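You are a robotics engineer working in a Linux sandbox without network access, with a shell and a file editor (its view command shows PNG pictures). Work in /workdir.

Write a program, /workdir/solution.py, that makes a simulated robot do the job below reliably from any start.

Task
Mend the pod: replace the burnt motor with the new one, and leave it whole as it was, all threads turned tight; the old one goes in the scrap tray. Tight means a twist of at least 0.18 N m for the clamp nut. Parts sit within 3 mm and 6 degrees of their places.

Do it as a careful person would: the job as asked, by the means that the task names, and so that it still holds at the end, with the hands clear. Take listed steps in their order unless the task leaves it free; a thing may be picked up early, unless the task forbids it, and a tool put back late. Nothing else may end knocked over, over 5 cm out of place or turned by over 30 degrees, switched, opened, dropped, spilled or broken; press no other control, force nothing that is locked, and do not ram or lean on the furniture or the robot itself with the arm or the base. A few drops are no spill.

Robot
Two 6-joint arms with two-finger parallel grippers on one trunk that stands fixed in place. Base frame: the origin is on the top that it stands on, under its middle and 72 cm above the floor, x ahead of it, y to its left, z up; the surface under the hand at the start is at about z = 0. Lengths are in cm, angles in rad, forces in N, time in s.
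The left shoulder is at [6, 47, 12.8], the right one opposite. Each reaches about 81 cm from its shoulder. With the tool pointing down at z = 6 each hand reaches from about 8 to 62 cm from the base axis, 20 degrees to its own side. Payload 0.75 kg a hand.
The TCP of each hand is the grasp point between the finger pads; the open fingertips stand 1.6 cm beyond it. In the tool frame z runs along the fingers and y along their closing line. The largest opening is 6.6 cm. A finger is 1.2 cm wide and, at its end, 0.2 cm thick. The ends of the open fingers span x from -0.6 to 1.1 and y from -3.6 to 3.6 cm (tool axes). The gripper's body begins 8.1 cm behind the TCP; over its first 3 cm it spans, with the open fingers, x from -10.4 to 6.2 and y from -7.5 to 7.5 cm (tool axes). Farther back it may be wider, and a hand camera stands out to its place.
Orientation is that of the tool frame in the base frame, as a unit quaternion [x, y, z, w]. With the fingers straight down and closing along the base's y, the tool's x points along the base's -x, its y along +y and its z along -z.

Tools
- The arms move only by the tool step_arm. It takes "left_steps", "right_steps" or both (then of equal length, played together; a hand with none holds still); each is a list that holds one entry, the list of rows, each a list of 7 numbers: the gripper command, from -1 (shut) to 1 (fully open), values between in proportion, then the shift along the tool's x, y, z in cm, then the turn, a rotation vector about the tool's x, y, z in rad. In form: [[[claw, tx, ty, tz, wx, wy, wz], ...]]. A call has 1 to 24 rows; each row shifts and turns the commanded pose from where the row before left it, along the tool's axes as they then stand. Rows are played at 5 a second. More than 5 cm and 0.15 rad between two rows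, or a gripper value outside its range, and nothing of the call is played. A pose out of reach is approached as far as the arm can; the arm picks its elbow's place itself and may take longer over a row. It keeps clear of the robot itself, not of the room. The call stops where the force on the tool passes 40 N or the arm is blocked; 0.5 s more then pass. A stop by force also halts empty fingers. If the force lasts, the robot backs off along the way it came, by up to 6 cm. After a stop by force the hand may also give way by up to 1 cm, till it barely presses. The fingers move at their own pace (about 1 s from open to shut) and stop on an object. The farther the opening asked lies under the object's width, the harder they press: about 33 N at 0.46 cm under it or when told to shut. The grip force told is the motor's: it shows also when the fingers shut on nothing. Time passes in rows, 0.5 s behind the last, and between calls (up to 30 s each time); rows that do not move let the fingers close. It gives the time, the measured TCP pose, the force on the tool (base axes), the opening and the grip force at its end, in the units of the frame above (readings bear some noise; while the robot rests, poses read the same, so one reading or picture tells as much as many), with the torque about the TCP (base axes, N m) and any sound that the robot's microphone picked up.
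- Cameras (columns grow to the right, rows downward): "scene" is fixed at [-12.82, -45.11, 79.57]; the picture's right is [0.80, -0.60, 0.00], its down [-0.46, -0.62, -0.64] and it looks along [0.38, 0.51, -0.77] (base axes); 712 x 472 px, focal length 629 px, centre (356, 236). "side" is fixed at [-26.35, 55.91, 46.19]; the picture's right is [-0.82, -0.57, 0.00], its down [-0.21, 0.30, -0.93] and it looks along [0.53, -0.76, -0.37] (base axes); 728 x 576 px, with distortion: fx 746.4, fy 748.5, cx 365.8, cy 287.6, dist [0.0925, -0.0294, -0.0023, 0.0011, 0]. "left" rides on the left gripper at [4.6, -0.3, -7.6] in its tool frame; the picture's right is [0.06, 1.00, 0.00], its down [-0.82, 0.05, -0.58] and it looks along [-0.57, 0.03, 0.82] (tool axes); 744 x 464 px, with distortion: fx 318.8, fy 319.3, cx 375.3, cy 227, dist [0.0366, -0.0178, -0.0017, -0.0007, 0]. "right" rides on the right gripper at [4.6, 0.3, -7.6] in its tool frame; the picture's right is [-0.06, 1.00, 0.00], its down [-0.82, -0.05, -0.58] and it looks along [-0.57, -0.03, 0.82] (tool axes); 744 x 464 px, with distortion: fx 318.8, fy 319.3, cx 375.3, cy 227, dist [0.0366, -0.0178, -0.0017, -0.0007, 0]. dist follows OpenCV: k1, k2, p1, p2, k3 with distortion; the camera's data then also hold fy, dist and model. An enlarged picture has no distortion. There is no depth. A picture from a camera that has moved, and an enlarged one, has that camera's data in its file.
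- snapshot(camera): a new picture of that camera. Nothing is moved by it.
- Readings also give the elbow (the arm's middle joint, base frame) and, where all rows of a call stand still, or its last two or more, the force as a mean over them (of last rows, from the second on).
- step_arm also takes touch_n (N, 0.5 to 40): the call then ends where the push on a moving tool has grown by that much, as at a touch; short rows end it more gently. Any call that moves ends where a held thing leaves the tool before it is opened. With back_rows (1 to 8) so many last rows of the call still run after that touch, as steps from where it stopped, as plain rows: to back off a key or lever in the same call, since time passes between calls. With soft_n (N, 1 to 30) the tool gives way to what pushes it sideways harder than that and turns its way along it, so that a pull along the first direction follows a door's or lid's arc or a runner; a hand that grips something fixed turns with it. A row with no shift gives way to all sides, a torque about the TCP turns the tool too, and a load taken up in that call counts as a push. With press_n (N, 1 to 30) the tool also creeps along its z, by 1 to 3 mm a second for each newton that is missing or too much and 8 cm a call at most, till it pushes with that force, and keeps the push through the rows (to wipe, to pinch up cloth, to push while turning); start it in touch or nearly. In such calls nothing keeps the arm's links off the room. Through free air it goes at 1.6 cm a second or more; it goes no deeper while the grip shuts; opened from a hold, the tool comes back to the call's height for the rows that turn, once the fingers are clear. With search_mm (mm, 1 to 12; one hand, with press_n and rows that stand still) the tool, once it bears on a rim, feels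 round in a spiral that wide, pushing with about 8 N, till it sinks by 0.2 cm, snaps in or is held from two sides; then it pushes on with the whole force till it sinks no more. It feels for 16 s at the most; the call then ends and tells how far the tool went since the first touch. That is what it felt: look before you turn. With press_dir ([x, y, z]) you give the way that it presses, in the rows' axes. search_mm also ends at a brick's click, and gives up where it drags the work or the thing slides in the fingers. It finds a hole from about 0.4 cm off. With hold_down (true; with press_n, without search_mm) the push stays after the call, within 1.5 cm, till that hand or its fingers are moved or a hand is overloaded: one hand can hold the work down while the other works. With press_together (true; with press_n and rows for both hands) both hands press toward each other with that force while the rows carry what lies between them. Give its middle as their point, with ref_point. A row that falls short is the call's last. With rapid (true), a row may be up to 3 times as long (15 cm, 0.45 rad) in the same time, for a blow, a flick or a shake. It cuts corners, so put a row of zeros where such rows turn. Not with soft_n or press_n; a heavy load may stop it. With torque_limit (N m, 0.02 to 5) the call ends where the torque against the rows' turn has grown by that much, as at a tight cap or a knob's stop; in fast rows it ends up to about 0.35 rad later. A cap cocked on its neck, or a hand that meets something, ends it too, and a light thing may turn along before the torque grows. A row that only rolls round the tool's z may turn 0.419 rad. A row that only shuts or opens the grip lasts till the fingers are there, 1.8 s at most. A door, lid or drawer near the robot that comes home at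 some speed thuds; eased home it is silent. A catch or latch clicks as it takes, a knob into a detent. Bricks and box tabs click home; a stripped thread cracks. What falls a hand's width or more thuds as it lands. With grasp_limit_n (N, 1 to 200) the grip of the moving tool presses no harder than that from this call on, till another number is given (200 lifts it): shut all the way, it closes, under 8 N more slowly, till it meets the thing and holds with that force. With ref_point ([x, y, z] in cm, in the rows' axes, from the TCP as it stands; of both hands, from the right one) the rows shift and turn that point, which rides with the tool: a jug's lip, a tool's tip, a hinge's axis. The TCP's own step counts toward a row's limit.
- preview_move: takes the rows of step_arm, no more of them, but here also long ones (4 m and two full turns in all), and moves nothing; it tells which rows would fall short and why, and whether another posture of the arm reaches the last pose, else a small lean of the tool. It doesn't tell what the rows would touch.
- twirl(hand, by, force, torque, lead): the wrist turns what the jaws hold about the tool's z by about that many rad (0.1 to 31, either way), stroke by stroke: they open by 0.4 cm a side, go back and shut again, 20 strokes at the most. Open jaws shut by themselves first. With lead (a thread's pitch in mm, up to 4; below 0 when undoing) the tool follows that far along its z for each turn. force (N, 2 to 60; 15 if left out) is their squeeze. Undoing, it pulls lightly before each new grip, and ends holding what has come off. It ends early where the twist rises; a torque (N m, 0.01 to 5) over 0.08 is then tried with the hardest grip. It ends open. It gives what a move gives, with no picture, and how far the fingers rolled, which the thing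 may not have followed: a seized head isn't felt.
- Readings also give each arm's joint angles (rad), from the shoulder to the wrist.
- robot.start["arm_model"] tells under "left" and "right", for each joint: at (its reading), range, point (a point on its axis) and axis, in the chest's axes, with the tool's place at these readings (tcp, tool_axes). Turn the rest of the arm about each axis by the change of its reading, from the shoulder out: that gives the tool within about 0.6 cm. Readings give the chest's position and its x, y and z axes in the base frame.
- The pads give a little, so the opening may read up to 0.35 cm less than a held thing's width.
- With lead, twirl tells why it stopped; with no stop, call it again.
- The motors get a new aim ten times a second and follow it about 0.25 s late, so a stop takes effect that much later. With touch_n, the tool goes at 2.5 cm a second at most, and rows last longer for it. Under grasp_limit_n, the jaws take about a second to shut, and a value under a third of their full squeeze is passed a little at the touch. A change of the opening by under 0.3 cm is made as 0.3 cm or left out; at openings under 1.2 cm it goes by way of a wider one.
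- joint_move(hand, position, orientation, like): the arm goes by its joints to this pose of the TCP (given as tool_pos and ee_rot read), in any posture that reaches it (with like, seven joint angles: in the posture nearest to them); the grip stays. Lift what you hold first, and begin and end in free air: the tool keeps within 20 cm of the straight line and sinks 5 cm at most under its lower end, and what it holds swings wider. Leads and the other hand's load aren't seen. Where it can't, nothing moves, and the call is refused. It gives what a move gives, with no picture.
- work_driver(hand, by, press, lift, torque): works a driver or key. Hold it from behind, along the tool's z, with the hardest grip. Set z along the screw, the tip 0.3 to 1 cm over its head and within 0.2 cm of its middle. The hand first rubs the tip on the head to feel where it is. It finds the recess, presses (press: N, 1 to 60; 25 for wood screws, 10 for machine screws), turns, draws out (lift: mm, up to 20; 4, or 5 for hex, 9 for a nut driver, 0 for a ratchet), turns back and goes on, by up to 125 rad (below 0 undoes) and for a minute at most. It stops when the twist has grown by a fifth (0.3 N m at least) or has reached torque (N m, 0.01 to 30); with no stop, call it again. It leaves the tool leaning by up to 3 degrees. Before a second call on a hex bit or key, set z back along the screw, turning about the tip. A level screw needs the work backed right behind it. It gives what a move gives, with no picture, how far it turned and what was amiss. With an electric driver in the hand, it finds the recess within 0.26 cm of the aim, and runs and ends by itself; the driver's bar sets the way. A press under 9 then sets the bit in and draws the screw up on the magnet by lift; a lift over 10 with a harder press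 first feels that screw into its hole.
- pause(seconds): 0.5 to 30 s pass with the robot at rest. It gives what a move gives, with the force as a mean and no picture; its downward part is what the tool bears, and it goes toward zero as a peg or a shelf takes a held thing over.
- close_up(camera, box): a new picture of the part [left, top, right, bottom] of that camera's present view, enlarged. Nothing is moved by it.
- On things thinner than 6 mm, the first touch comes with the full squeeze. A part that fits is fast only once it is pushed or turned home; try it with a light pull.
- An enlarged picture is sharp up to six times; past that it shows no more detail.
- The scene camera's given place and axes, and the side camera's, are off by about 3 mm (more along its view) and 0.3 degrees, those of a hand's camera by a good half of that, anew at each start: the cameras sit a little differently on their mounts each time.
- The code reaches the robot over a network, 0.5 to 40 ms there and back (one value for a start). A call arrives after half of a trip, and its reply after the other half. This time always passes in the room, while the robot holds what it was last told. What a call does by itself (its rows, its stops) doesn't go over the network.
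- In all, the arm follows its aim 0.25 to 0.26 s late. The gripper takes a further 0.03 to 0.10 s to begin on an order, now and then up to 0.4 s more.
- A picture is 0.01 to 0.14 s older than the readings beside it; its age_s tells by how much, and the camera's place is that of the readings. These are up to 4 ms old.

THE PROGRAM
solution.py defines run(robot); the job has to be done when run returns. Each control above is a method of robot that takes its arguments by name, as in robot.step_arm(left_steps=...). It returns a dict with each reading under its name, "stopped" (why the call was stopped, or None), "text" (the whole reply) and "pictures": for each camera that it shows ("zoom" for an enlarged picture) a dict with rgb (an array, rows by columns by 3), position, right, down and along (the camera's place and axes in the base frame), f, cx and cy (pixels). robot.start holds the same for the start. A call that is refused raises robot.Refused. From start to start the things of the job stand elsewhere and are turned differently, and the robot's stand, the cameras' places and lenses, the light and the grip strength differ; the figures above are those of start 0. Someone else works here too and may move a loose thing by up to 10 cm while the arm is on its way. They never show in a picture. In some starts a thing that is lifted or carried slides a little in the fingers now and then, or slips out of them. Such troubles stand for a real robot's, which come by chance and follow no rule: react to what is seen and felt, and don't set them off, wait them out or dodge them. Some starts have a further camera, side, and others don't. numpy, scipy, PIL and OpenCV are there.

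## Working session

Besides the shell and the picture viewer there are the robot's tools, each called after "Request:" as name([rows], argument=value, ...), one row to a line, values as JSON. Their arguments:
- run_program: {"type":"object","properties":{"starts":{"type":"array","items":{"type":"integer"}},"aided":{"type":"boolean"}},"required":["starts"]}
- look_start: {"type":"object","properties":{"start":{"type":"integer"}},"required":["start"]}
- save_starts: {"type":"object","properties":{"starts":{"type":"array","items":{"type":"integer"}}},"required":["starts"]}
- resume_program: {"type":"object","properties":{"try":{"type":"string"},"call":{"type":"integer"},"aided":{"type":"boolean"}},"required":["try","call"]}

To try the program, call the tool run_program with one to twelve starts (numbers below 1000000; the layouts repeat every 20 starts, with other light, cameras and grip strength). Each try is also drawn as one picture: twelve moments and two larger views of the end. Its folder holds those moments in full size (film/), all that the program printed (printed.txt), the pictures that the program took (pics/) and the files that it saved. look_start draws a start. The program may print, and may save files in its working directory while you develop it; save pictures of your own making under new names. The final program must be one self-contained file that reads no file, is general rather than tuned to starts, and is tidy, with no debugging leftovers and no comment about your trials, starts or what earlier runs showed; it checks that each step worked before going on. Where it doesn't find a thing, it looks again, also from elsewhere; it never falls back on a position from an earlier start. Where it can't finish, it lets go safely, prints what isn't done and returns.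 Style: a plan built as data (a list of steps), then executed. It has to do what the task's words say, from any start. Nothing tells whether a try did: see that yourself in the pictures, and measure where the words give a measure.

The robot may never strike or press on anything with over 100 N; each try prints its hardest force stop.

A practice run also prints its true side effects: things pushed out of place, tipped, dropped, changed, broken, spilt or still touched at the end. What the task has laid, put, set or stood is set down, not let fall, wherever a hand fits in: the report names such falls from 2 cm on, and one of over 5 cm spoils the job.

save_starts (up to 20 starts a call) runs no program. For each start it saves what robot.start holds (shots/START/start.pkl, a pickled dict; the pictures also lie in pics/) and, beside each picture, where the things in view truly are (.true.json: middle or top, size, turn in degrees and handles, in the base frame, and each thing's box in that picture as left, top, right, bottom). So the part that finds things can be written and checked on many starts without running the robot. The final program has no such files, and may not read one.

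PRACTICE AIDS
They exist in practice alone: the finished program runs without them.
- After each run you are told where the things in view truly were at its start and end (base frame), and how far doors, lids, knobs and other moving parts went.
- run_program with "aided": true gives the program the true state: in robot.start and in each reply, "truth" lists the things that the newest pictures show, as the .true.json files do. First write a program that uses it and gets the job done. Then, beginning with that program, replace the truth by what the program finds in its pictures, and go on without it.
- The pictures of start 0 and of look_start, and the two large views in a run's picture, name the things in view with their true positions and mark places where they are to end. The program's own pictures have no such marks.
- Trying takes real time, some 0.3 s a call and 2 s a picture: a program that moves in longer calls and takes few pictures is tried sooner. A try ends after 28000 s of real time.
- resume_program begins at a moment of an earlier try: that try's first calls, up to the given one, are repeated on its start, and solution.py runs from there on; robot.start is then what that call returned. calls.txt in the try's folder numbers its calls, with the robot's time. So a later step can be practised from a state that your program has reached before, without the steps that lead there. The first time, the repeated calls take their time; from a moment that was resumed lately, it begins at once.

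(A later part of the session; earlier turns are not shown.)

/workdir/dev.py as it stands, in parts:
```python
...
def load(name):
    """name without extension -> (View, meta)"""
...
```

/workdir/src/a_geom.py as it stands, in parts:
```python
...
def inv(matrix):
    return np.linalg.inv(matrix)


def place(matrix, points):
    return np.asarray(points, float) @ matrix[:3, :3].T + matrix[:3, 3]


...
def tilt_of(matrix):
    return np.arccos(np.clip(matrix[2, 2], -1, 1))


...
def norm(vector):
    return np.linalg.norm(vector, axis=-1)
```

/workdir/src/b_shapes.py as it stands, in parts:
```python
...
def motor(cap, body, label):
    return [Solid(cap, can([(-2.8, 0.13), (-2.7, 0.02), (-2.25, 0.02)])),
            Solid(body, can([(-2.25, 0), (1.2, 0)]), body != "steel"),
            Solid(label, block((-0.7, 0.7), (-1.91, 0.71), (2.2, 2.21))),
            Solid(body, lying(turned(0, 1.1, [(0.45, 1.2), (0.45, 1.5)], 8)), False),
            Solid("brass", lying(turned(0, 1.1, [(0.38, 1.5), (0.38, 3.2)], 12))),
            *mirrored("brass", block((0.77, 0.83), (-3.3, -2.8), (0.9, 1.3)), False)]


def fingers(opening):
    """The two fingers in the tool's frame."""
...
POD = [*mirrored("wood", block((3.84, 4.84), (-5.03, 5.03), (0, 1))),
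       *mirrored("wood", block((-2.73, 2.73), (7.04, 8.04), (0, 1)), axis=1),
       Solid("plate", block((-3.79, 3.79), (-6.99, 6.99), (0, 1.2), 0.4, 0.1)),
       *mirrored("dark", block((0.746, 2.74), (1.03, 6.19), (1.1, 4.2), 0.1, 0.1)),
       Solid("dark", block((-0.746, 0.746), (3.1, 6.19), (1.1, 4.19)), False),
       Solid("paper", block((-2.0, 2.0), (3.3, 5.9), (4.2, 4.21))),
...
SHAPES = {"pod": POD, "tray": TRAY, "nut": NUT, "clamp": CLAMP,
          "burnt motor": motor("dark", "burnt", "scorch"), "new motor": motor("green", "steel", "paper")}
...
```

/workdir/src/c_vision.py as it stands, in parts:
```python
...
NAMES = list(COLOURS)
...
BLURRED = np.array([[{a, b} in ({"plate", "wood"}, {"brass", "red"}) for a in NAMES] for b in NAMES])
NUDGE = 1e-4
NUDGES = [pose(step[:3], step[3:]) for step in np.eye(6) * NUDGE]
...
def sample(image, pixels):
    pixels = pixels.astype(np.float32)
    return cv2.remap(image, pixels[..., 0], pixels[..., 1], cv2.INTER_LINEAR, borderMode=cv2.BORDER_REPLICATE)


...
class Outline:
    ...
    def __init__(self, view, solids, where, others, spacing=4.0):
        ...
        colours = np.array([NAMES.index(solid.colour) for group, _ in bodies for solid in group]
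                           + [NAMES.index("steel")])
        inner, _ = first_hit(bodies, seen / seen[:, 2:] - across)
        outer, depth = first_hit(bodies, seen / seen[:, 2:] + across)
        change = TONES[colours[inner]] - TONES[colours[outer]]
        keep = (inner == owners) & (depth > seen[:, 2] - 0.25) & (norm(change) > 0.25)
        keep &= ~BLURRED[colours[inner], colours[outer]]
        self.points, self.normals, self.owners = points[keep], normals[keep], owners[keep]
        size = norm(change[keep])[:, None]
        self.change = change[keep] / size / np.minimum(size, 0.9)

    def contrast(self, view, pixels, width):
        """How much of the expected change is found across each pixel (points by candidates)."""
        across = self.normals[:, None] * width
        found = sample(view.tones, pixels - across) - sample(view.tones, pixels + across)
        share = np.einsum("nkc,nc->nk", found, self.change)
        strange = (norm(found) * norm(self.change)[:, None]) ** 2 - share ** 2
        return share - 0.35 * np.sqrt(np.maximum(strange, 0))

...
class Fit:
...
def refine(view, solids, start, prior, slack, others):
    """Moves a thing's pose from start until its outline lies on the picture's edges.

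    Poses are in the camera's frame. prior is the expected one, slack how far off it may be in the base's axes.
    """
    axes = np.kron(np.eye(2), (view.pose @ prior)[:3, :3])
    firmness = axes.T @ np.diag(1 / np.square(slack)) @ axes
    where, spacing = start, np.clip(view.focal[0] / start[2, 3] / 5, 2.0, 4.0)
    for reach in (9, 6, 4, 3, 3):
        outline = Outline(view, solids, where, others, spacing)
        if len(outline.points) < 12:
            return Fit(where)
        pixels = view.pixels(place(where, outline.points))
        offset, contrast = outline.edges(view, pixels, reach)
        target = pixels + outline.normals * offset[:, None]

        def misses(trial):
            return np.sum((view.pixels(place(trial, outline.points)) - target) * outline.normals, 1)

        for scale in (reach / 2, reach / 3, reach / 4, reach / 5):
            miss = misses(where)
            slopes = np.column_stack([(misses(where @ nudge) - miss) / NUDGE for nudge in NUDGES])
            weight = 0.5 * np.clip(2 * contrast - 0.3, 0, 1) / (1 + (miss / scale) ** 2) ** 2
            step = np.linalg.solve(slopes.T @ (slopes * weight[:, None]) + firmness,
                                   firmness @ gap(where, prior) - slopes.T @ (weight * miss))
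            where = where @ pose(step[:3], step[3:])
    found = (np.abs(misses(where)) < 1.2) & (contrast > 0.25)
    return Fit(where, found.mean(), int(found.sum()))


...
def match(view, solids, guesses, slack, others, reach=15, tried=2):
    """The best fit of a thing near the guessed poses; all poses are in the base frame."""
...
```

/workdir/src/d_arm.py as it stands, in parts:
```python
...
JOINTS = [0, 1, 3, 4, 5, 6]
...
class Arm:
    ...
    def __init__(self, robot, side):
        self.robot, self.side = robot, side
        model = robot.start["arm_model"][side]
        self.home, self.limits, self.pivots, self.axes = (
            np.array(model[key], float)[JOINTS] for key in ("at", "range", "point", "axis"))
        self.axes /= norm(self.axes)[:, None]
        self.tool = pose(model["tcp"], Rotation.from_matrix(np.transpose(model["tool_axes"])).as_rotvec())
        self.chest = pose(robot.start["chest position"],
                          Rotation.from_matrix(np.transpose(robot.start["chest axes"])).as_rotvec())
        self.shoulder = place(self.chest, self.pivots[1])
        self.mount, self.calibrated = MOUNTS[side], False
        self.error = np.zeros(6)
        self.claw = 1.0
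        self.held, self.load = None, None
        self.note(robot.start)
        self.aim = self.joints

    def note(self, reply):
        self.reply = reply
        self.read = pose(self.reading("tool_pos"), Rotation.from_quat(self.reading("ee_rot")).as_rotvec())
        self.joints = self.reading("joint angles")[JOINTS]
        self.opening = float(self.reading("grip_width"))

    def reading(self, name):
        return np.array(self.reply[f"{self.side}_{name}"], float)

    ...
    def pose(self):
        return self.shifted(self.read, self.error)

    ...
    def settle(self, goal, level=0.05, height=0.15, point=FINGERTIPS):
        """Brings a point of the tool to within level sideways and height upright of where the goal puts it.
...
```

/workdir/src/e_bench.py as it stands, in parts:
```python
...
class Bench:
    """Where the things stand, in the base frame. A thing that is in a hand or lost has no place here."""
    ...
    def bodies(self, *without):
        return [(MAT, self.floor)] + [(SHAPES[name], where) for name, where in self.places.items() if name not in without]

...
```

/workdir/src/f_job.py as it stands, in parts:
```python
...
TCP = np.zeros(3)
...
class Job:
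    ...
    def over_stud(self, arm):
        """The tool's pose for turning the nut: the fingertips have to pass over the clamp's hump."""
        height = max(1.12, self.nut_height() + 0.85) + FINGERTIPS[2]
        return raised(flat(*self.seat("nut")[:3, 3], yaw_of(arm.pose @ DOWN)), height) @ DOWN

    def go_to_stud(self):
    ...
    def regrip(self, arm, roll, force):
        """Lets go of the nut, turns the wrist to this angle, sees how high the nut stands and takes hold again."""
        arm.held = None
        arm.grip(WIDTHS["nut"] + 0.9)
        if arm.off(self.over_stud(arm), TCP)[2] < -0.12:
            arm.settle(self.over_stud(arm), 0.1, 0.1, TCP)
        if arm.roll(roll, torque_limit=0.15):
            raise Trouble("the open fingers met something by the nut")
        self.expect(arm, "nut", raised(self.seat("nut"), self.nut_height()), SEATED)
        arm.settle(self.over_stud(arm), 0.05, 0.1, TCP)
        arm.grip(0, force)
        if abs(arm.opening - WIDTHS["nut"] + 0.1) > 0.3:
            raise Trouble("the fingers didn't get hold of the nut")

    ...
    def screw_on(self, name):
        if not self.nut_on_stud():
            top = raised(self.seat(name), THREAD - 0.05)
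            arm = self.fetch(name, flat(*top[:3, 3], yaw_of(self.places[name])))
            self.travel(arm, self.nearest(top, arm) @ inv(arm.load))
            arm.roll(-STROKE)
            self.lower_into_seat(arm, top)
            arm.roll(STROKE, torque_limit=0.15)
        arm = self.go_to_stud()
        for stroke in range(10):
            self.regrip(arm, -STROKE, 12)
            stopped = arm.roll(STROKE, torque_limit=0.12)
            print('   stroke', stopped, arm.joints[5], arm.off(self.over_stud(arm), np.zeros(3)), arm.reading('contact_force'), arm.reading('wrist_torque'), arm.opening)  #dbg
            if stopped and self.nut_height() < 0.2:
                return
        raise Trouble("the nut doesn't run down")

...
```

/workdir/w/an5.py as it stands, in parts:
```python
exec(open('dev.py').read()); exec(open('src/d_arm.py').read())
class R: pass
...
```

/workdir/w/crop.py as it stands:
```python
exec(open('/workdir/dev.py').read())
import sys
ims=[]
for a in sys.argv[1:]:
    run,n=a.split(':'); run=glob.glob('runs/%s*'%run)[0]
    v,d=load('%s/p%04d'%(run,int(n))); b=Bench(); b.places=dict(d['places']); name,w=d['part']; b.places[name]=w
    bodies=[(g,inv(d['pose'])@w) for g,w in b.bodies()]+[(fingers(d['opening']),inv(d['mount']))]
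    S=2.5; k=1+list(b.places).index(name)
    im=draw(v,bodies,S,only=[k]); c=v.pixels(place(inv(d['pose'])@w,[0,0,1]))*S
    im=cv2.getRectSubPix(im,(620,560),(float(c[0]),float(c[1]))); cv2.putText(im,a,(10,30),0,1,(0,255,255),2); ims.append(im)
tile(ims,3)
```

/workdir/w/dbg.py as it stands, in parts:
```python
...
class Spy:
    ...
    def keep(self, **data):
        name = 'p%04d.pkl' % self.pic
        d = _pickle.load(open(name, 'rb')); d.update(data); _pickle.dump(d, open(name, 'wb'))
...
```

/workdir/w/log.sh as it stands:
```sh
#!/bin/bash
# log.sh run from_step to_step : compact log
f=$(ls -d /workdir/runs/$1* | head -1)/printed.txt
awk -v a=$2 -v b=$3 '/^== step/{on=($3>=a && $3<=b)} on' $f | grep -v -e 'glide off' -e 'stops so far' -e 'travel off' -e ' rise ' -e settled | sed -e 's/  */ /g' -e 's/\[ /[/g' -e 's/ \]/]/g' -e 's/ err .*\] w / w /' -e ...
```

Request:
run_program(starts=[0,5], aided=true)

```text
start 0: the program crashed; ended at 648 s after 513 calls; force stops 0; side effects: none; picture: runs/022_start0/film.png
truly, at the start (base frame, cm): new motor middle [19.9, -24.5, 3.1], turned 0.0 degrees; motor clamp middle [23.7, -6.0, 6.3], turned -90.0 degrees; clamp nut middle [26.5, -6.0, 6.9], turned -90.0 degrees; burnt motor middle [23.7, -6.6, 4.5], turned -90.0 degrees; scrap tray top [23.2, 13.5, 2.4], turned -90.0 degrees; scrap tray middle [23.2, 13.5, 3.2], turned -90.0 degrees; drive pod base middle [25.7, -5.9, 5.4], turned -90.0 degrees; teal work board middle [27.7, -6.0, 1.5], turned -90.0 degrees; pod leaflet middle [54.4, -6.0, 13.3], turned -90.0 degrees
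truly, at the end (base frame, cm): new motor middle [23.7, -6.6, 4.5], turned -90.0 degrees; motor clamp middle [23.8, -6.1, 6.3], turned -90.0 degrees; clamp nut middle [26.6, -6.0, 6.9], turned 75.0 degrees; burnt motor middle [23.6, 14.0, 3.5], turned -89.0 degrees; scrap tray top [23.2, 13.5, 2.4], turned -90.0 degrees; scrap tray middle [23.2, 13.5, 3.2], turned -90.0 degrees; drive pod base middle [25.8, -5.9, 5.4], turned -90.0 degrees; teal work board middle [27.7, -6.0, 1.5], turned -90.0 degrees; pod leaflet middle [54.4, -6.0, 13.3], turned -90.0 degrees
2] yaw -67.0 tilt 0
   stroke False 2.889 [-0.05 -0.03 -0.09] [1.5 3.5 1.1] [-0.12 -0.08  0.01] 2.5
   look p468 r 0.74/248 tcp [ 2.89 -0.06  6.99] yaw -129 err [-0.29 -0.51 -0.  ] [0.07 2.07 0.29] w 3.42
   sight nut 0.65/43 moved [ 0.    0.03 -0.1 ] [-0.18  0.09 -0.02] in pod [2.8  0.03 4.3 ] [-0.18  0.09 -0.02] | true [2.8 0.  5.1] yaw -38.0 tilt 0
   stroke False 2.896 [-0.03 -0.11 -0.07] [-1.1  0.   0.6] [0.08 0.01 0.05] 2.53
   look p483 r 0.74/255 tcp [ 2.69 -0.12  6.86] yaw -130 err [-0.3 -0.5 -0. ] [0.13 2.17 0.16] w 3.42
   sight nut 0.66/44 moved [ 0.01  0.03 -0.09] [-0.18  0.06 -0.02] in pod [2.81 0.03 4.21] [-0.18  0.06 -0.02] | true [2.8 0.  5. ] yaw -5.0 tilt 0
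  [495 step_arm] ['stopped in row 13 (right hand): the torque grew by the amount asked; the commanded pose is now the measured one']
   stroke True 0.417 [-0.04 -0.06  0.05] [0.7 1.7 1.8] [-0.09  0.01 -0.1 ] 2.53
== step 8 tighten the clamp nut (call 495, 629 s, real 378 s)
   look p498 r 0.85/242 tcp [ 2.68 -0.12  6.97] yaw 122 err [-0.4  -0.51  0.04] [0.48 1.7  0.1 ] w 3.42
   sight nut 0.33/20 moved [-0.   -0.    0.03] [0.07 0.02 0.02] in pod [ 2.8  -0.    4.24] [0.07 0.02 0.02] | true [2.9 0.  4.9] yaw 165.0 tilt 0
Trouble: tighten the clamp nut: the nut isn't seen where it should be
      glide off [ 0.    0.   -0.11] behind 0.01 lag [ 1.    8.49 -6.    2.8   3.    9.  ] [-0.2  0.9  0.8]
      glide off [ 0.    0.   -0.11] behind 0.12 lag [ 1.    7.32 -9.99  2.84  6.16  8.89] [ 1.   1.4 -0.7]
      glide off [ 0.   -0.01 -0.1 ] behind 0.22 lag [  1.     6.15 -11.99   2.88   9.32  10.78] [ 0.3  0.3 -0.7]
      glide off [-0.02 -0.1  -0.07] behind 0.29 lag [  1.     5.08 -13.8    2.91   9.19  10.68] [-1.   0.6  0.1]
   rise 2.61 [-0.11 -0.18  0.05] [ 1.1 -0.2 -1.7]
   look p505 r 0.89/273 tcp [ 2.49 -0.24  9.62] yaw 123 err [-0.46 -0.5   0.02] [ 0.46  1.49 -0.04] w 4.22
   look p508 r 0.88/297 tcp [ 2.42 -0.15 14.62] yaw 124 err [-0.55 -0.47 -0.02] [0.31 1.45 0.38] w 6.59
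   LOCATE nut true [2.9 0.  4.9] yaw 165.0 tilt 0 p512
Traceback (most recent call last):
  File "solution.py", line 1160, in run
    step(job, *things)
    ~~~~^^^^^^^^^^^^^^
  File "solution.py", line 1119, in tighten
    arm = self.busy[0]
          ~~~~~~~~~^^^
IndexError: list index out of range

start 5: the program ran to its end; ended at 72 s after 60 calls; force stops 0; side effects: none; picture: runs/022_start5/film.png
truly, at the start (base frame, cm): new motor middle [24.9, -14.5, 3.1], turned 0.0 degrees; motor clamp middle [28.7, 4.0, 6.3], turned -90.0 degrees; clamp nut middle [31.5, 4.0, 6.9], turned -90.0 degrees; burnt motor middle [28.7, 3.4, 4.5], turned -90.0 degrees; scrap tray top [28.2, 23.5, 2.4], turned -90.0 degrees; scrap tray middle [28.2, 23.5, 3.2], turned -90.0 degrees; drive pod base middle [30.7, 4.2, 5.4], turned -90.0 degrees; teal work board middle [32.7, 4.0, 1.5], turned -90.0 degrees; pod leaflet middle [59.4, 4.0, 13.3], turned -90.0 degrees
truly, at the end (base frame, cm): new motor middle [24.9, -14.5, 3.1], turned 0.0 degrees; motor clamp middle [28.6, 4.0, 6.3], turned -90.0 degrees; clamp nut middle [31.5, 4.0, 7.0], turned -132.0 degrees; burnt motor middle [28.7, 3.4, 4.5], turned -90.0 degrees; scrap tray top [28.2, 23.5, 2.4], turned -90.0 degrees; drive pod base middle [30.7, 4.2, 5.4], turned -90.0 degrees; teal work board middle [32.7, 4.0, 1.5], turned -90.0 degrees; scrap tray middle [28.2, 23.5, 3.2], turned -90.0 degrees; pod leaflet middle [59.4, 4.0, 13.3], turned -90.0 degrees
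el off [ 0.07  0.2  -0.36]
   look p9 l 0.85/392 tcp [-0.27  2.7  10.63] yaw -62 err [ 1.08 -0.12 -0.  ] [ 1.77  0.17 -0.59] w 6.6
   mount left [ 0.1  -0.29  0.06  0.   -0.    0.  ] 0.73 87
   look p11 l 0.88/409 tcp [-0.53  2.56 10.49] yaw -62 err [ 0.82 -0.26 -0.14] [ 1.75  0.15 -0.71] w 6.6
   travel off [-0.13 -0.09 -0.26]
   look p14 l 0.81/191 tcp [ 2.58 -0.02  9.15] yaw -63 err [ 0.73 -0.2  -0.1 ] [ 1.75  0.31 -0.62] w 3.4
   look p28 l 0.82/242 tcp [ 2.84 -0.08  7.88] yaw 129 err [ 0.7  -0.09 -0.09] [ 1.43  0.08 -0.52] w 3.4
   sight nut 0.62/38 moved [0.03 0.01 0.05] [ 0.14  0.16 -0.  ] in pod [2.83 0.01 4.25] [ 0.14  0.16 -0.  ] | true [2.8 0.  4.9] yaw 0.0 tilt 0
  [29 step_arm] ['left hand out of reach, approached as far as the arm can: row 1 (row 1: joint 6 at its end (1 is at the shoulder); short by 0.1 cm and 0.087 rad)']
  [30 step_arm] ['left hand out of reach, approached as far as the arm can: row 1 (row 1: joint 6 at its end (1 is at the shoulder); short by 0.1 cm and 0.14 rad)']
   stroke [0.04 0.01 0.  ] [-2.5  6.9 -0.3] [ 0.04 -0.09  0.13] 2.48
  [41 step_arm] ['left hand out of reach, approached as far as the arm can: row 1 (row 1: joint 6 at its end (1 is at the shoulder); short by 0.1 cm and 0.279 rad)']
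   look p42 l 0.86/249 tcp [ 2.6  -0.15  6.91] yaw 125 err [ 0.71 -0.06 -0.12] [ 1.42  0.36 -0.32] w 3.47
   sight nut 0.55/36 moved [ 0.03  0.01 -0.02] [ 0.01  0.15 -0.03] in pod [2.83 0.01 4.23] [ 0.01  0.15 -0.03] | true [2.8 0.  4.9] yaw -3.0 tilt 0
  [52 step_arm] ['left hand out of reach, approached as far as the arm can: row 2 (row 2: joint 6 at its end (1 is at the shoulder); short by 0.3 cm and 0.017 rad)']
   stroke [-0.18  0.16 -0.06] [ 4.1 -0.3  3. ] [ 0.2   0.34 -0.03] 2.46
  [56 step_arm] ['left hand out of reach, approached as far as the arm can: row 20 (row 20: joint 6 at its end (1 is at the shoulder); short by 0.1 cm and 0.209 rad)']
   look p57 l 0.88/266 tcp [ 2.33 -0.24  6.82] yaw 121 err [ 0.8  -0.14 -0.08] [ 1.75  0.48 -0.34] w 3.47
   sight nut 0.55/37 moved [ 0.02 -0.01  0.03] [ 0.04  0.12 -0.02] in pod [ 2.82 -0.01  4.26] [ 0.04  0.12 -0.02] | true [2.8 0.  5. ] yaw -42.0 tilt 0
Trouble: unscrew the clamp nut: the left hand can't reach [32.   3.4  8.9]
Trouble: unscrew the clamp nut: the left hand can't reach [31.5  3.2  9.5]
Trouble: unscrew the clamp nut: the left hand can't reach [31.5  3.2  8.7]
Trouble: unscrew the clamp nut: the left hand can't reach [31.5  3.2  8.7]
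Not done: unscrew the clamp nut
```

```bash
cd /workdir && grep -A1 -E '^(1[2-9]|2[0-9]|3[01]) ' runs/022_start5/calls.log | cut -c1-200 | grep -v '^--' | sed -e 's/stop=.*//'; w/log.sh 022_start0 5 7 | grep -v ' look '
```

```text
12 step_arm {'left_steps': '2 rows g0.04 sum [0. 0. 0. 0. 0. 0.]', 'grasp_limit_n': 200}
      t10.4 p[28.0, 5.86, 12.57] F[0.6, -0.1, 1.9] T[0.16, 0.06, 0.01] w3.4 g0.1 q[1.084, 0.401, 0.0, 1.356, -0.009, 1.386, 0.0] 
13 step_arm {'left_steps': '5 rows g0.04 sum [-3.69  1.84  1.25  0.03 -0.04 -0.  ]'}
      t12.0 p[31.04, 3.55, 11.25] F[-3.3, 7.0, -2.3] T[-0.06, -0.05, -0.03] w3.4 g0.1 q[1.042, 0.517, 0.0, 1.213, 0.016, 1.384, -0.049] 
14 snapshot {'camera': 'left'}
15 step_arm {'left_steps': '9 rows g0.04 sum [ 0.16  0.33  1.78 -0.01  0.01  0.  ]'}
      t14.5 p[31.38, 3.44, 10.06] F[0.7, -1.0, 2.8] T[0.13, 0.1, 0.02] w3.4 g0.0 q[1.038, 0.531, 0.0, 1.229, 0.012, 1.353, -0.051] 
16 step_arm {'left_steps': '3 rows g0.04 sum [ 0.17 -0.07  0.    0.    0.01 -0.  ]'}
      t15.6 p[31.35, 3.62, 9.75] F[0.3, -0.1, 0.9] T[-0.05, 0.0, 0.0] w3.4 g0.1 q[1.038, 0.532, 0.0, 1.239, 0.01, 1.347, -0.051] 
17 step_arm {'left_steps': '2 rows g0.04 sum [ 0.   -0.11  0.    0.01 -0.   -0.  ]'}
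      t16.6 p[31.22, 3.74, 9.73] F[-2.1, 3.6, -0.5] T[-0.09, -0.09, 0.0] w3.4 g0.1 q[1.037, 0.532, 0.0, 1.239, 0.016, 1.354, -0.052] 
18 step_arm {'left_steps': '3 rows g0.04 sum [-0.16 -0.03  0.    0.   -0.01 -0.  ]'}
      t17.7 p[31.23, 3.73, 9.73] F[-1.8, 4.0, 0.9] T[0.1, 0.06, -0.02] w3.4 g0.1 q[1.037, 0.532, 0.0, 1.237, 0.016, 1.354, -0.052] 
19 step_arm {'left_steps': '2 rows g0.04 sum [-0.16 -0.06  0.    0.   -0.01 -0.  ]'}
      t18.6 p[31.21, 3.63, 9.68] F[-3.9, 5.3, -0.5] T[0.13, 0.03, 0.04] w3.4 g0.0 q[1.037, 0.534, 0.0, 1.237, 0.019, 1.351, -0.052] 
20 step_arm {'left_steps': '1 rows g0.04 sum [-0.06  0.01  0.   -0.   -0.    0.  ]'}
      t19.4 p[31.31, 3.42, 9.68] F[-1.2, 2.0, -0.7] T[0.12, 0.05, -0.01] w3.4 g0.1 q[1.037, 0.534, 0.0, 1.237, 0.019, 1.342, -0.052] 
21 step_arm {'left_steps': '2 rows g0.04 sum [ 0.16  0.05  0.   -0.    0.01  0.  ]'}
      t20.3 p[31.33, 3.49, 9.66] F[-2.0, 3.8, -1.0] T[-0.1, -0.12, 0.01] w3.4 g0.1 q[1.037, 0.534, 0.0, 1.237, 0.021, 1.344, -0.052] 
22 step_arm {'left_steps': '4 rows g0.04 sum [ 0.04 -0.02 -0.22  0.    0.01  0.  ]'}
      t21.6 p[31.33, 3.49, 9.65] F[-1.4, 1.6, -0.5] T[-0.09, -0.1, 0.02] w3.4 g0.1 q[1.035, 0.534, 0.0, 1.236, 0.021, 1.344, -0.052] 
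23 step_arm {'left_steps': '4 rows g0.04 sum [ 0.11 -0.02 -0.19  0.    0.01  0.  ]'}
      t23.0 p[31.13, 3.77, 9.73] F[-3.5, 3.5, -1.5] T[-0.12, -0.04, -0.01] w3.4 g0.1 q[1.037, 0.534, 0.0, 1.234, 0.017, 1.365, -0.051] 
24 step_arm {'left_steps': '3 rows g0.04 sum [-0.22  0.02  0.   -0.   -0.01  0.  ]'}
      t24.1 p[31.18, 3.69, 9.83] F[-2.7, 4.8, 0.2] T[0.09, 0.03, -0.07] w3.4 g0.1 q[1.037, 0.534, 0.0, 1.23, 0.019, 1.365, -0.051] 
25 step_arm {'left_steps': '2 rows g0.04 sum [-0.14  0.01  0.   -0.   -0.01  0.  ]'}
      t25.0 p[31.22, 3.61, 9.87] F[-3.2, 4.6, -1.1] T[0.12, -0.01, 0.0] w3.4 g0.0 q[1.037, 0.536, 0.0, 1.229, 0.019, 1.363, -0.051] 
26 step_arm {'left_steps': '2 rows g0.04 sum [0. 0. 0. 0. 0. 0.]', 'grasp_limit_n': 200}
      t26.0 p[31.23, 3.59, 9.89] F[-3.2, 5.3, -0.1] T[0.09, 0.02, 0.01] w3.4 g0.1 q[1.037, 0.536, 0.0, 1.227, 0.019, 1.361, -0.051] 
27 step_arm {'left_steps': '10 rows g0.04 sum [0.   0.   0.   0.   0.   2.95]', 'torque_limit': 0.15}
      t28.5 p[31.32, 3.38, 9.97] F[-0.7, 1.0, 0.9] T[0.12, 0.02, 0.0] w3.4 g0.1 q[1.037, 0.536, 0.0, 1.223, 0.019, 1.356, -2.997] 
28 snapshot {'camera': 'left'}
29 step_arm {'left_steps': '24 rows g0.04 sum [ 0.07  0.04  0.28 -0.01 -0.    3.37]'}
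      t29.5 p[31.37, 3.33, 9.96] F[-1.2, 4.5, -0.7] T[0.06, 0.0, 0.01] w3.4 g0.0 q[1.037, 0.536, 0.0, 1.223, 0.019, 1.353, -3.06] 
30 step_arm {'left_steps': '23 rows g0.04 sum [-0.13 -0.14  1.2   0.02  0.    2.53]'}
      t30.2 p[31.25, 3.24, 9.96] F[-1.9, 3.8, -0.6] T[-0.13, -0.04, -0.01] w3.4 g0.0 q[1.042, 0.536, 0.0, 1.223, 0.014, 1.353, -3.06] 
31 step_arm {'left_steps': '8 rows g0.04 sum [-0.16 -0.37  0.97  0.   -0.01 -0.08]'}
      t32.4 p[31.39, 3.37, 9.46] F[1.5, -1.8, 1.6] T[0.11, 0.1, 0.0] w3.4 g0.1 q[1.04, 0.538, 0.0, 1.239, 0.007, 1.332, -2.99] 
== step 5 fit the new motor (call 204, 278 s, real 164 s)
 take new motor right
 sight new motor 0.74/86 pod [-3.31 -18.7 0.02] [0.55 0.34 89.4] | true [-3.8 -18.5 1.1] yaw 90.0 tilt 0
 sight new motor 0.76/93 pod [-3.32 -18.67 0.01] [1.15 0.14 89.4] | true [-3.8 -18.5 1.1] yaw 90.0 tilt 0
 sight new motor 0.61/86 pod [0.03 -0.81 5.24] [-0.11 -1.03 0.56] | true [0.1 -0.8 6.3] yaw 1.0 tilt 2
 sight new motor 0.68/96 pod [0.01 -0.47 4.25] [-0.93 0.56 -0.17] | true [0. -0.4 5.4] yaw 0.0 tilt 3
 sight new motor 0.67/95 pod [0. -0.53 4.15] [-1.06 0.57 -0.03] | true [0.1 -0.5 5.3] yaw 1.0 tilt 3
 sight new motor 0.67/95 pod [-0.05 -0.63 4.16] [-1.51 1.32 0.2] | true [0. -0.5 5.3] yaw 1.0 tilt 4
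 sight new motor 0.62/87 pod [0.05 -0.58 2.61] [0.29 -0.31 -0.12] | true [0.1 -0.5 3.7] yaw 0.0 tilt 2
 sight new motor 0.42/51 pod [-0.06 -0.53 1.4] [0.75 6.44 -0.06] | true [0. -0.5 2.5] yaw 0.0 tilt 0
 sight new motor 0.51/63 pod [-0. -0.6 1.45] [0.86 -0.02 0.33] | true [0. -0.5 2.5] yaw 0.0 tilt 0
== step 6 fit the clamp (call 282, 364 s, real 212 s)
 take clamp right
 sight clamp 0.91/137 pod [10.09 -10.02 -0.03] [-0.24 -0.6 -0.21] | true [10. -9.9 0.7] yaw 0.0 tilt 0
 sight clamp 0.88/135 pod [10.13 -10.02 -0.06] [-0.16 -0.56 -0.21] | true [10. -9.9 0.7] yaw 0.0 tilt 0
 sight clamp 0.91/134 pod [-0.15 -0.03 6.25] [-1.31 0.55 0.42] | true [-0.1 0. 7.] yaw 0.0 tilt 1
 sight clamp 0.86/126 pod [-0. -0.02 6.03] [0.48 0.16 0.04] | true [0. 0. 6.8] yaw 0.0 tilt 1
 sight clamp 0.86/128 pod [-0.05 -0.06 5.36] [-0.72 0.25 -0.21] | true [0. 0. 6.1] yaw 0.0 tilt 0
 sight clamp 0.83/113 pod [0.06 0.03 4.14] [-0.71 -0.25 -0.56] | true [0.1 0.1 4.9] yaw -1.0 tilt 0
 blocked [0.06 0.06 0.54]
 sight clamp 0.82/111 pod [0.05 0.02 4.16] [-1.59 0.34 -0.41] | true [0.1 0. 4.9] yaw -1.0 tilt 1
 blocked [0.05 0.05 0.56]
 sight clamp 0.87/110 pod [0.07 -0.02 3.6] [0.62 0.35 -0.11] | true [0.1 0. 4.3] yaw 0.0 tilt 1
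 sight clamp 0.87/131 pod [0.02 -0.06 3.6] [-0.07 0.13 0.16] | true [0. -0.1 4.3] yaw 0.0 tilt 0
== step 7 screw the clamp nut on (call 368, 454 s, real 272 s)
 take nut right
 sight nut 0.85/61 pod [10.84 -4.03 0.02] [0.81 -0.22 -167.88] | true [10.9 -3.9 0.8] yaw -37.0 tilt 0
 sight nut 0.82/60 pod [10.84 -4.04 0.03] [0.67 -0.19 -167.88] | true [10.9 -3.9 0.8] yaw -37.0 tilt 0
 sight nut 0.61/33 pod [2.84 0.08 6.51] [0.36 -1.3 51.05] | true [2.9 0.1 7.3] yaw 178.0 tilt 1
 sight nut 0.60/32 pod [2.77 0.02 6.7] [0.8 -1.5 51.09] | true [2.8 0. 7.5] yaw 178.0 tilt 1
 sight nut 0.69/36 pod [2.82 0.02 5.92] [0.29 0.67 51.21] | true [2.9 0.1 6.8] yaw 178.0 tilt 1
 sight nut 0.74/46 pod [2.78 -0.04 4.72] [-0.85 0.72 50.98] | true [2.8 0. 5.5] yaw 177.0 tilt 0
 sight nut 0.70/43 pod [2.8 -0. 4.69] [-0.2 -0.08 -0.04] | true [2.9 0. 5.5] yaw 204.0 tilt 0
 stroke False 2.897 [-0.1 -0.12 0.04] [1.2 2.5 0.] [0.05 0.01 0.03] 2.5
 sight nut 0.72/46 pod [2.79 0.02 4.57] [-0.06 0.07 -0.01] | true [2.8 0. 5.4] yaw 232.0 tilt 0
 stroke False 2.901 [0. 0.02 0.09] [-1.9 -2.7 -0.8] [0.08 -0.09 0.03] 2.53
 sight nut 0.70/44 pod [2.8 0.02 4.49] [-0.16 0.02 0.05] | true [2.8 0. 5.3] yaw 267.0 tilt 0
 stroke False 2.899 [-0.06 0.01 0.01] [1.5 1.3 0.5] [-0.09 0.09 0.02] 2.5
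 sight nut 0.64/43 pod [2.8 0.03 4.41] [-0.28 0.05 0.03] | true [2.8 0. 5.2] yaw -67.0 tilt 0
 stroke False 2.889 [-0.05 -0.03 -0.09] [1.5 3.5 1.1] [-0.12 -0.08 0.01] 2.5
 sight nut 0.65/43 pod [2.8 0.03 4.3] [-0.18 0.09 -0.02] | true [2.8 0. 5.1] yaw -38.0 tilt 0
 stroke False 2.896 [-0.03 -0.11 -0.07] [-1.1 0. 0.6] [0.08 0.01 0.05] 2.53
 sight nut 0.66/44 pod [2.81 0.03 4.21] [-0.18 0.06 -0.02] | true [2.8 0. 5.] yaw -5.0 tilt 0
 [495 step_arm] ['stopped in row 13 (right hand): the torque grew by the amount asked; the commanded pose is now the measured one']
 stroke True 0.417 [-0.04 -0.06 0.05] [0.7 1.7 1.8] [-0.09 0.01 -0.1] 2.53
```

```bash
cd /workdir && python3 w/crop.py 022_start0:498 022_start0:483 022_start5:42 022_start5:28 019:419 021_start0:381
```

```text
(no output)
```

View /workdir/w/t.png

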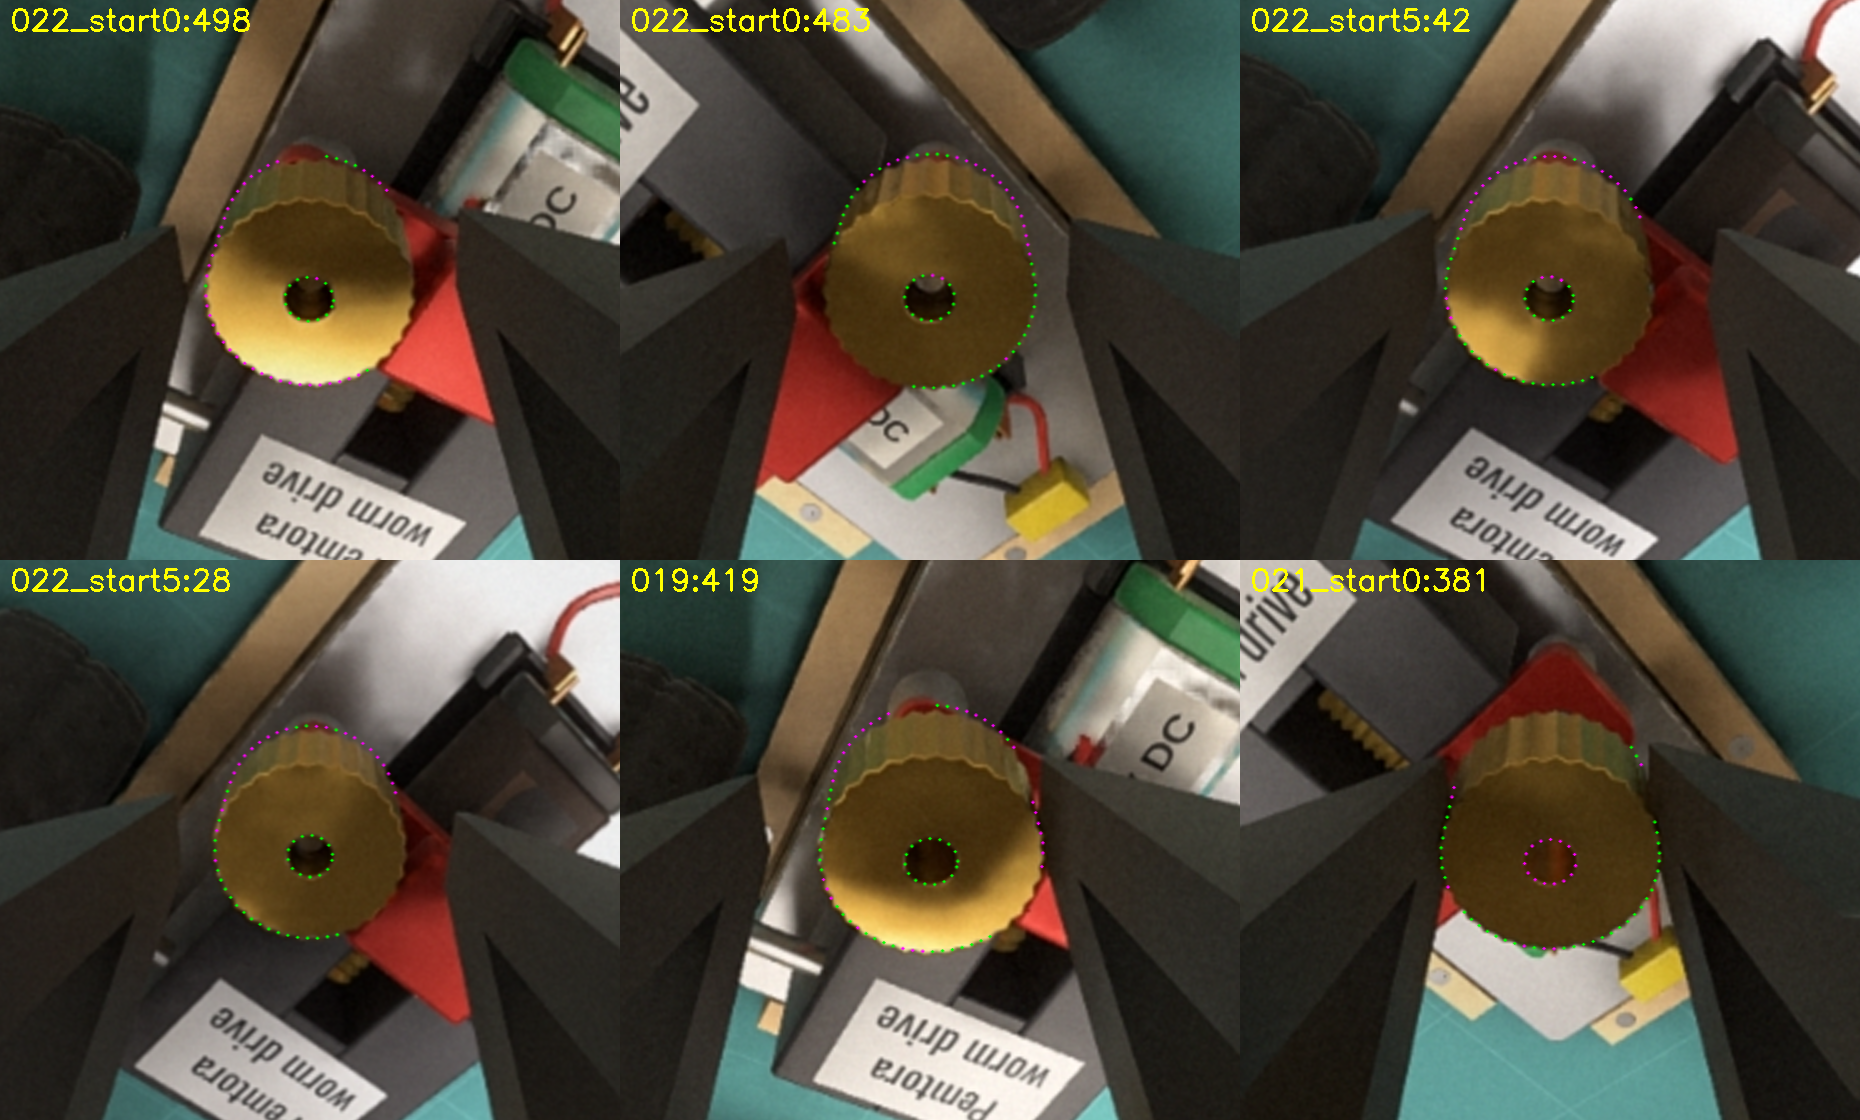

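```bash
cd /workdir && python3 - <<'E'
s=open('src/d_arm.py').read()
s=s.replace('''        self.axes /= norm(self.axes)[:, None]
''','''        # The last joint is counted about the tool's z on either arm.
        self.senses = np.r_[np.ones(5), np.sign(self.axes[5] @ model["tool_axes"][2])]
        self.axes *= (self.senses / norm(self.axes))[:, None]
        self.home, self.limits = self.home * self.senses, np.sort(self.limits * self.senses[:, None])
''')
s=s.replace('self.joints = self.reading("joint angles")[JOINTS]','self.joints = self.reading("joint angles")[JOINTS] * self.senses')
open('src/d_arm.py','w').write(s)
s=open('src/f_job.py').read()
s=s.replace('''        arm = self.busy[0]
        self.regrip(arm, -1.0, 200)''','''        arm = self.go_to_stud()
        self.regrip(arm, -1.0, 200)''')
s=s.replace("arm.settle(self.over_stud(arm), 0.05, 0.1, TCP)","arm.settle(self.over_stud(arm), 0.09, 0.1, TCP)")
open('src/f_job.py','w').write(s)
E
cat > w/ev.py <<'E'
# evaluate share at the right pose and at wrong ones
exec(open('/workdir/dev.py').read())
import sys,collections
from multiprocessing import Pool
KEYS = {'nut': 'clamp nut', 'clamp': 'motor clamp', 'tray': 'scrap tray'}
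HALF = {'nut': 0.75, 'clamp': 0.7, 'tray': 1.2}
LOOSE=(0.25,0.25,0.25,0.1,0.1,0.1)
def one(f):
    v,d=load(f[:-4])
    if 'part' not in d or not d.get('truth'): return None
    name,w=d['part']; tr={t['name']:t for t in d['truth'] if 'centre' in t}
    t=tr.get(KEYS.get(name,name)); pod=tr.get('drive pod base')
    if not t or not pod or pod['tilt']>0 or abs(pod['centre'][2]-5.4)>0.15: return None
    true=np.array(t['centre'])-pod['centre']+(2.0,0.14,3.4)
    rel=lambda w: place(inv(d['places']['pod'])@w,[0,0,HALF.get(name,1.1)])
    if norm(rel(w)-true)>0.8: return None
    b=Bench(); b.places=dict(d['places']); v.pose=d['pose']; v.foreground=[(fingers(d['opening']),inv(d['mount']))]
    oth=b.bodies(name)
    good=match(v,SHAPES[name],[w],LOOSE,oth,6,1)
    rng=np.random.default_rng(int(f[-8:-4])); bad=[]
    for k in range(2):
        a=rng.uniform(0,6.3); g=pose(np.r_[np.cos(a),np.sin(a),0]*rng.uniform(1.3,3))@w@pose(turn=(0,0,rng.uniform(-.3,.3)))
        r=match(v,SHAPES[name],[g],LOOSE,oth,15,2)
        if norm(r.where[:3,3]-w[:3,3])>0.5: bad.append(r.share*(r.count>20))
    b.places[name]=good.where
    p=match(v,POD,[d['places']['pod']],(0.7,0.7,0.7,0.03,0.03,0.03),b.bodies('pod'),6,1)
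    near=norm(true[:2])<4
    return name,good.share,bad,(rel(good.where)-true) if near else None,p.share if near else None,f,abs(np.degrees(tilt_of(inv(d['places']['pod'])@good.where))-t['tilt']) if near else None
if __name__=='__main__':
    fs=sorted(f for r in sys.argv[2:] for f in glob.glob('runs/%s*/p*.pkl'%r))[::int(sys.argv[1])]
    with Pool(2) as p: res=[r for r in p.map(one,fs,8) if r]
    for name in sorted({r[0] for r in res}):
        R=[r for r in res if r[0]==name]; E=np.array([r[3] for r in R if r[3] is not None]).reshape(-1,3); T=[r[6] for r in R if r[6] is not None] or [0]
        print('%-12s n%d good'%(name,len(R)),np.percentile([r[1] for r in R],[0,5,50]).round(2),'bad',np.percentile(sum((r[2] for r in R),[]),[50,90,100]).round(2),'err',E.mean(0).round(2) if len(E) else '',E.std(0).round(3) if len(E) else '','tilt %.2f'%np.mean(T),[r[5][5:-4] for r in sorted(R,key=lambda r:r[1])[:2]])
    print('pod',np.percentile([r[4] for r in res if r[4] is not None],[0,5,50]).round(2))
E
time python3 w/ev.py 1 018 019 021 022
```

```text
burnt motor  n8 good [0.4  0.41 0.48] bad [0.   0.08 0.27] err   tilt 0.00 ['021_start0/p0188', '022_start0/p0192']
clamp        n48 good [0.77 0.81 0.87] bad [0.   0.32 0.51] err [-0.01  0.02 -0.03] [0.039 0.043 0.033] tilt 0.48 ['019_start0/p0349', '019_start0/p0336']
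new motor    n39 good [0.42 0.45 0.63] bad [0.   0.14 0.28] err [-0.04 -0.02  0.02] [0.046 0.074 0.129] tilt 2.15 ['018_start0/p0274', '022_start0/p0282']
nut          n75 good [0.29 0.58 0.73] bad [0. 0. 0.] err [-0.03 -0.04 -0.05] [0.039 0.046 0.06 ] tilt 1.21 ['022_start0/p0498', '022_start5/p0057']
pod [0.64 0.72 0.84]
real	0m39.533s
user	1m8.780s
sys	0m1.968s
```

```bash
cd /workdir && cp src/c_vision.py w/c_vision_v1.py && python3 - <<'E'
s=open('src/c_vision.py').read()
s=s.replace('''        size = norm(change[keep])[:, None]
        self.change = change[keep] / size / np.minimum(size, 0.9)
''','''        # Shadows and highlights upset the brightness, so it counts little where the hues differ.
        self.weights = np.ones((keep.sum(), 3))
        self.weights[:, 0] = np.clip(1.2 - norm(change[keep, 1:]) / 0.6, WMIN, 1)
        change = change[keep] * self.weights
        self.change = change / (norm(change) * np.minimum(norm(change), CAP))[:, None]
        self.shiny = (MIRROR[colours[inner]] | MIRROR[colours[outer]])[keep] & (norm(change[:, 1:]) < 0.3) & SHINY
''')
s=s.replace('''        found = sample(view.tones, pixels - across) - sample(view.tones, pixels + across)
        share = np.einsum("nkc,nc->nk", found, self.change)
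''','''        found = (sample(view.tones, pixels - across) - sample(view.tones, pixels + across)) * self.weights[:, None]
        share = np.einsum("nkc,nc->nk", found, self.change)
        share[self.shiny] = np.abs(share[self.shiny])
''')
s=s.replace('''NUDGE = 1e-4''','''MIRROR = np.array([name == "steel" for name in NAMES])
import os
WMIN, CAP, SHINY, TOL, THR = eval(os.environ.get('V', '0.3, 0.9, False, 0.05, 0.25'))
NUDGE = 1e-4''')
s=s.replace("found = (np.abs(misses(where)) < 1.2) & (contrast > 0.25)","found = (np.abs(misses(where)) < max(1.2, TOL * view.focal[0] / where[2, 3])) & (contrast > THR)")
open('src/c_vision.py','w').write(s)
E
for V in "0.3,0.9,False,0.05,0.25" "0.3,0.6,False,0.05,0.25" "0.3,0.6,True,0.05,0.25" "0.5,0.5,True,0.05,0.25" "0.3,0.6,True,0.05,0.15"; do echo "== $V"; V=$V python3 w/ev.py 1 018 019 021 022; done
```

```text
== 0.3,0.9,False,0.05,0.25
burnt motor  n8 good [0.4  0.4  0.48] bad [0.   0.13 0.29] err   tilt 0.00 ['022_start0/p0192', '021_start0/p0188']
clamp        n48 good [0.8  0.82 0.9 ] bad [0.   0.37 0.57] err [-0.01  0.02 -0.03] [0.039 0.043 0.033] tilt 0.49 ['019_start0/p0349', '019_start0/p0326']
new motor    n39 good [0.5  0.51 0.65] bad [0.   0.18 0.28] err [-0.04 -0.02  0.01] [0.044 0.073 0.129] tilt 2.25 ['022_start0/p0280', '018_start0/p0274']
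nut          n75 good [0.48 0.58 0.78] bad [0. 0. 0.] err [-0.03 -0.04 -0.06] [0.037 0.051 0.056] tilt 1.32 ['022_start0/p0498', '022_start0/p0402']
pod [0.65 0.68 0.85]
== 0.3,0.6,False,0.05,0.25
burnt motor  n8 good [0.41 0.43 0.5 ] bad [0.   0.15 0.3 ] err   tilt 0.00 ['022_start0/p0192', '018_start0/p0193']
clamp        n48 good [0.82 0.85 0.92] bad [0.   0.39 0.57] err [-0.01  0.02 -0.03] [0.039 0.043 0.033] tilt 0.50 ['019_start0/p0349', '019_start0/p0336']
new motor    n39 good [0.52 0.55 0.66] bad [0.   0.19 0.26] err [-0.04 -0.02  0.01] [0.046 0.072 0.128] tilt 2.39 ['018_start0/p0274', '022_start0/p0280']
nut          n75 good [0.56 0.63 0.83] bad [0. 0. 0.] err [-0.03 -0.04 -0.07] [0.037 0.053 0.055] tilt 1.42 ['022_start0/p0498', '022_start0/p0402']
pod [0.67 0.7  0.86]
== 0.3,0.6,True,0.05,0.25
burnt motor  n8 good [0.41 0.43 0.5 ] bad [0.   0.15 0.3 ] err   tilt 0.00 ['022_start0/p0192', '018_start0/p0193']
clamp        n48 good [0.82 0.85 0.92] bad [0.   0.39 0.57] err [-0.01  0.02 -0.03] [0.039 0.043 0.033] tilt 0.50 ['019_start0/p0349', '019_start0/p0336']
new motor    n39 good [0.55 0.58 0.7 ] bad [0.08 0.26 0.3 ] err [-0.04 -0.02  0.01] [0.046 0.071 0.129] tilt 1.86 ['018_start0/p0274', '021_start2/p0299']
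nut          n75 good [0.56 0.63 0.83] bad [0. 0. 0.] err [-0.03 -0.04 -0.07] [0.037 0.053 0.055] tilt 1.42 ['022_start0/p0498', '022_start0/p0402']
pod [0.67 0.71 0.86]
== 0.5,0.5,True,0.05,0.25
burnt motor  n8 good [0.42 0.43 0.5 ] bad [0.   0.16 0.28] err   tilt 0.00 ['022_start0/p0192', '021_start0/p0188']
clamp        n48 good [0.82 0.86 0.92] bad [0.   0.39 0.54] err [-0.01  0.02 -0.03] [0.039 0.043 0.033] tilt 0.52 ['019_start0/p0349', '019_start0/p0336']
new motor    n39 good [0.54 0.59 0.7 ] bad [0.   0.26 0.32] err [-0.04 -0.02  0.02] [0.046 0.067 0.128] tilt 1.83 ['018_start0/p0274', '022_start0/p0282']
nut          n75 good [0.52 0.65 0.82] bad [0. 0. 0.] err [-0.03 -0.04 -0.07] [0.037 0.054 0.052] tilt 1.49 ['022_start0/p0498', '022_start0/p0402']
pod [0.67 0.73 0.86]
== 0.3,0.6,True,0.05,0.15
burnt motor  n8 good [0.45 0.46 0.51] bad [0.   0.21 0.31] err   tilt 0.00 ['018_start0/p0193', '021_start0/p0188']
clamp        n48 good [0.82 0.87 0.92] bad [0.   0.41 0.57] err [-0.01  0.02 -0.03] [0.039 0.043 0.033] tilt 0.50 ['019_start0/p0349', '019_start0/p0336']
new motor    n39 good [0.58 0.61 0.72] bad [0.19 0.27 0.34] err [-0.04 -0.02  0.01] [0.046 0.071 0.129] tilt 1.86 ['021_start2/p0299', '018_start0/p0274']
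nut          n75 good [0.63 0.72 0.86] bad [0. 0. 0.] err [-0.03 -0.04 -0.07] [0.037 0.053 0.055] tilt 1.42 ['021_start0/p0381', '022_start0/p0498']
pod [0.69 0.72 0.87]
```

```bash
cd /workdir && export V="0.4,0.6,True,0.05,0.2" && python3 w/ev.py 1 018 019 021 022 | grep motor; sed -i 's/Solid(body, can(\[(-2.25, 0), (1.2, 0)\]), body != "steel")/Solid(body, can([(-2.25, 0), (1.2, 0)]))/' src/b_shapes.py && python3 w/ev.py 1 018 019 021 022 | grep motor; python3 w/crop.py 022_start0:280 021_start2:299 021_start0:259 021_start0:214 021_start0:277 021_start0:188
```

```text
burnt motor  n8 good [0.44 0.44 0.5 ] bad [0.   0.18 0.3 ] err   tilt 0.00 ['022_start0/p0192', '021_start0/p0188']
new motor    n39 good [0.56 0.58 0.7 ] bad [0.18 0.26 0.32] err [-0.04 -0.02  0.01] [0.046 0.071 0.129] tilt 1.87 ['018_start0/p0274', '021_start2/p0299']
burnt motor  n8 good [0.44 0.44 0.5 ] bad [0.   0.18 0.3 ] err   tilt 0.00 ['022_start0/p0192', '021_start0/p0188']
new motor    n39 good [0.41 0.48 0.72] bad [0.19 0.28 0.36] err [-0.05 -0.01 -0.01] [0.048 0.068 0.124] tilt 1.80 ['018_start0/p0274', '018_start0/p0218']
```

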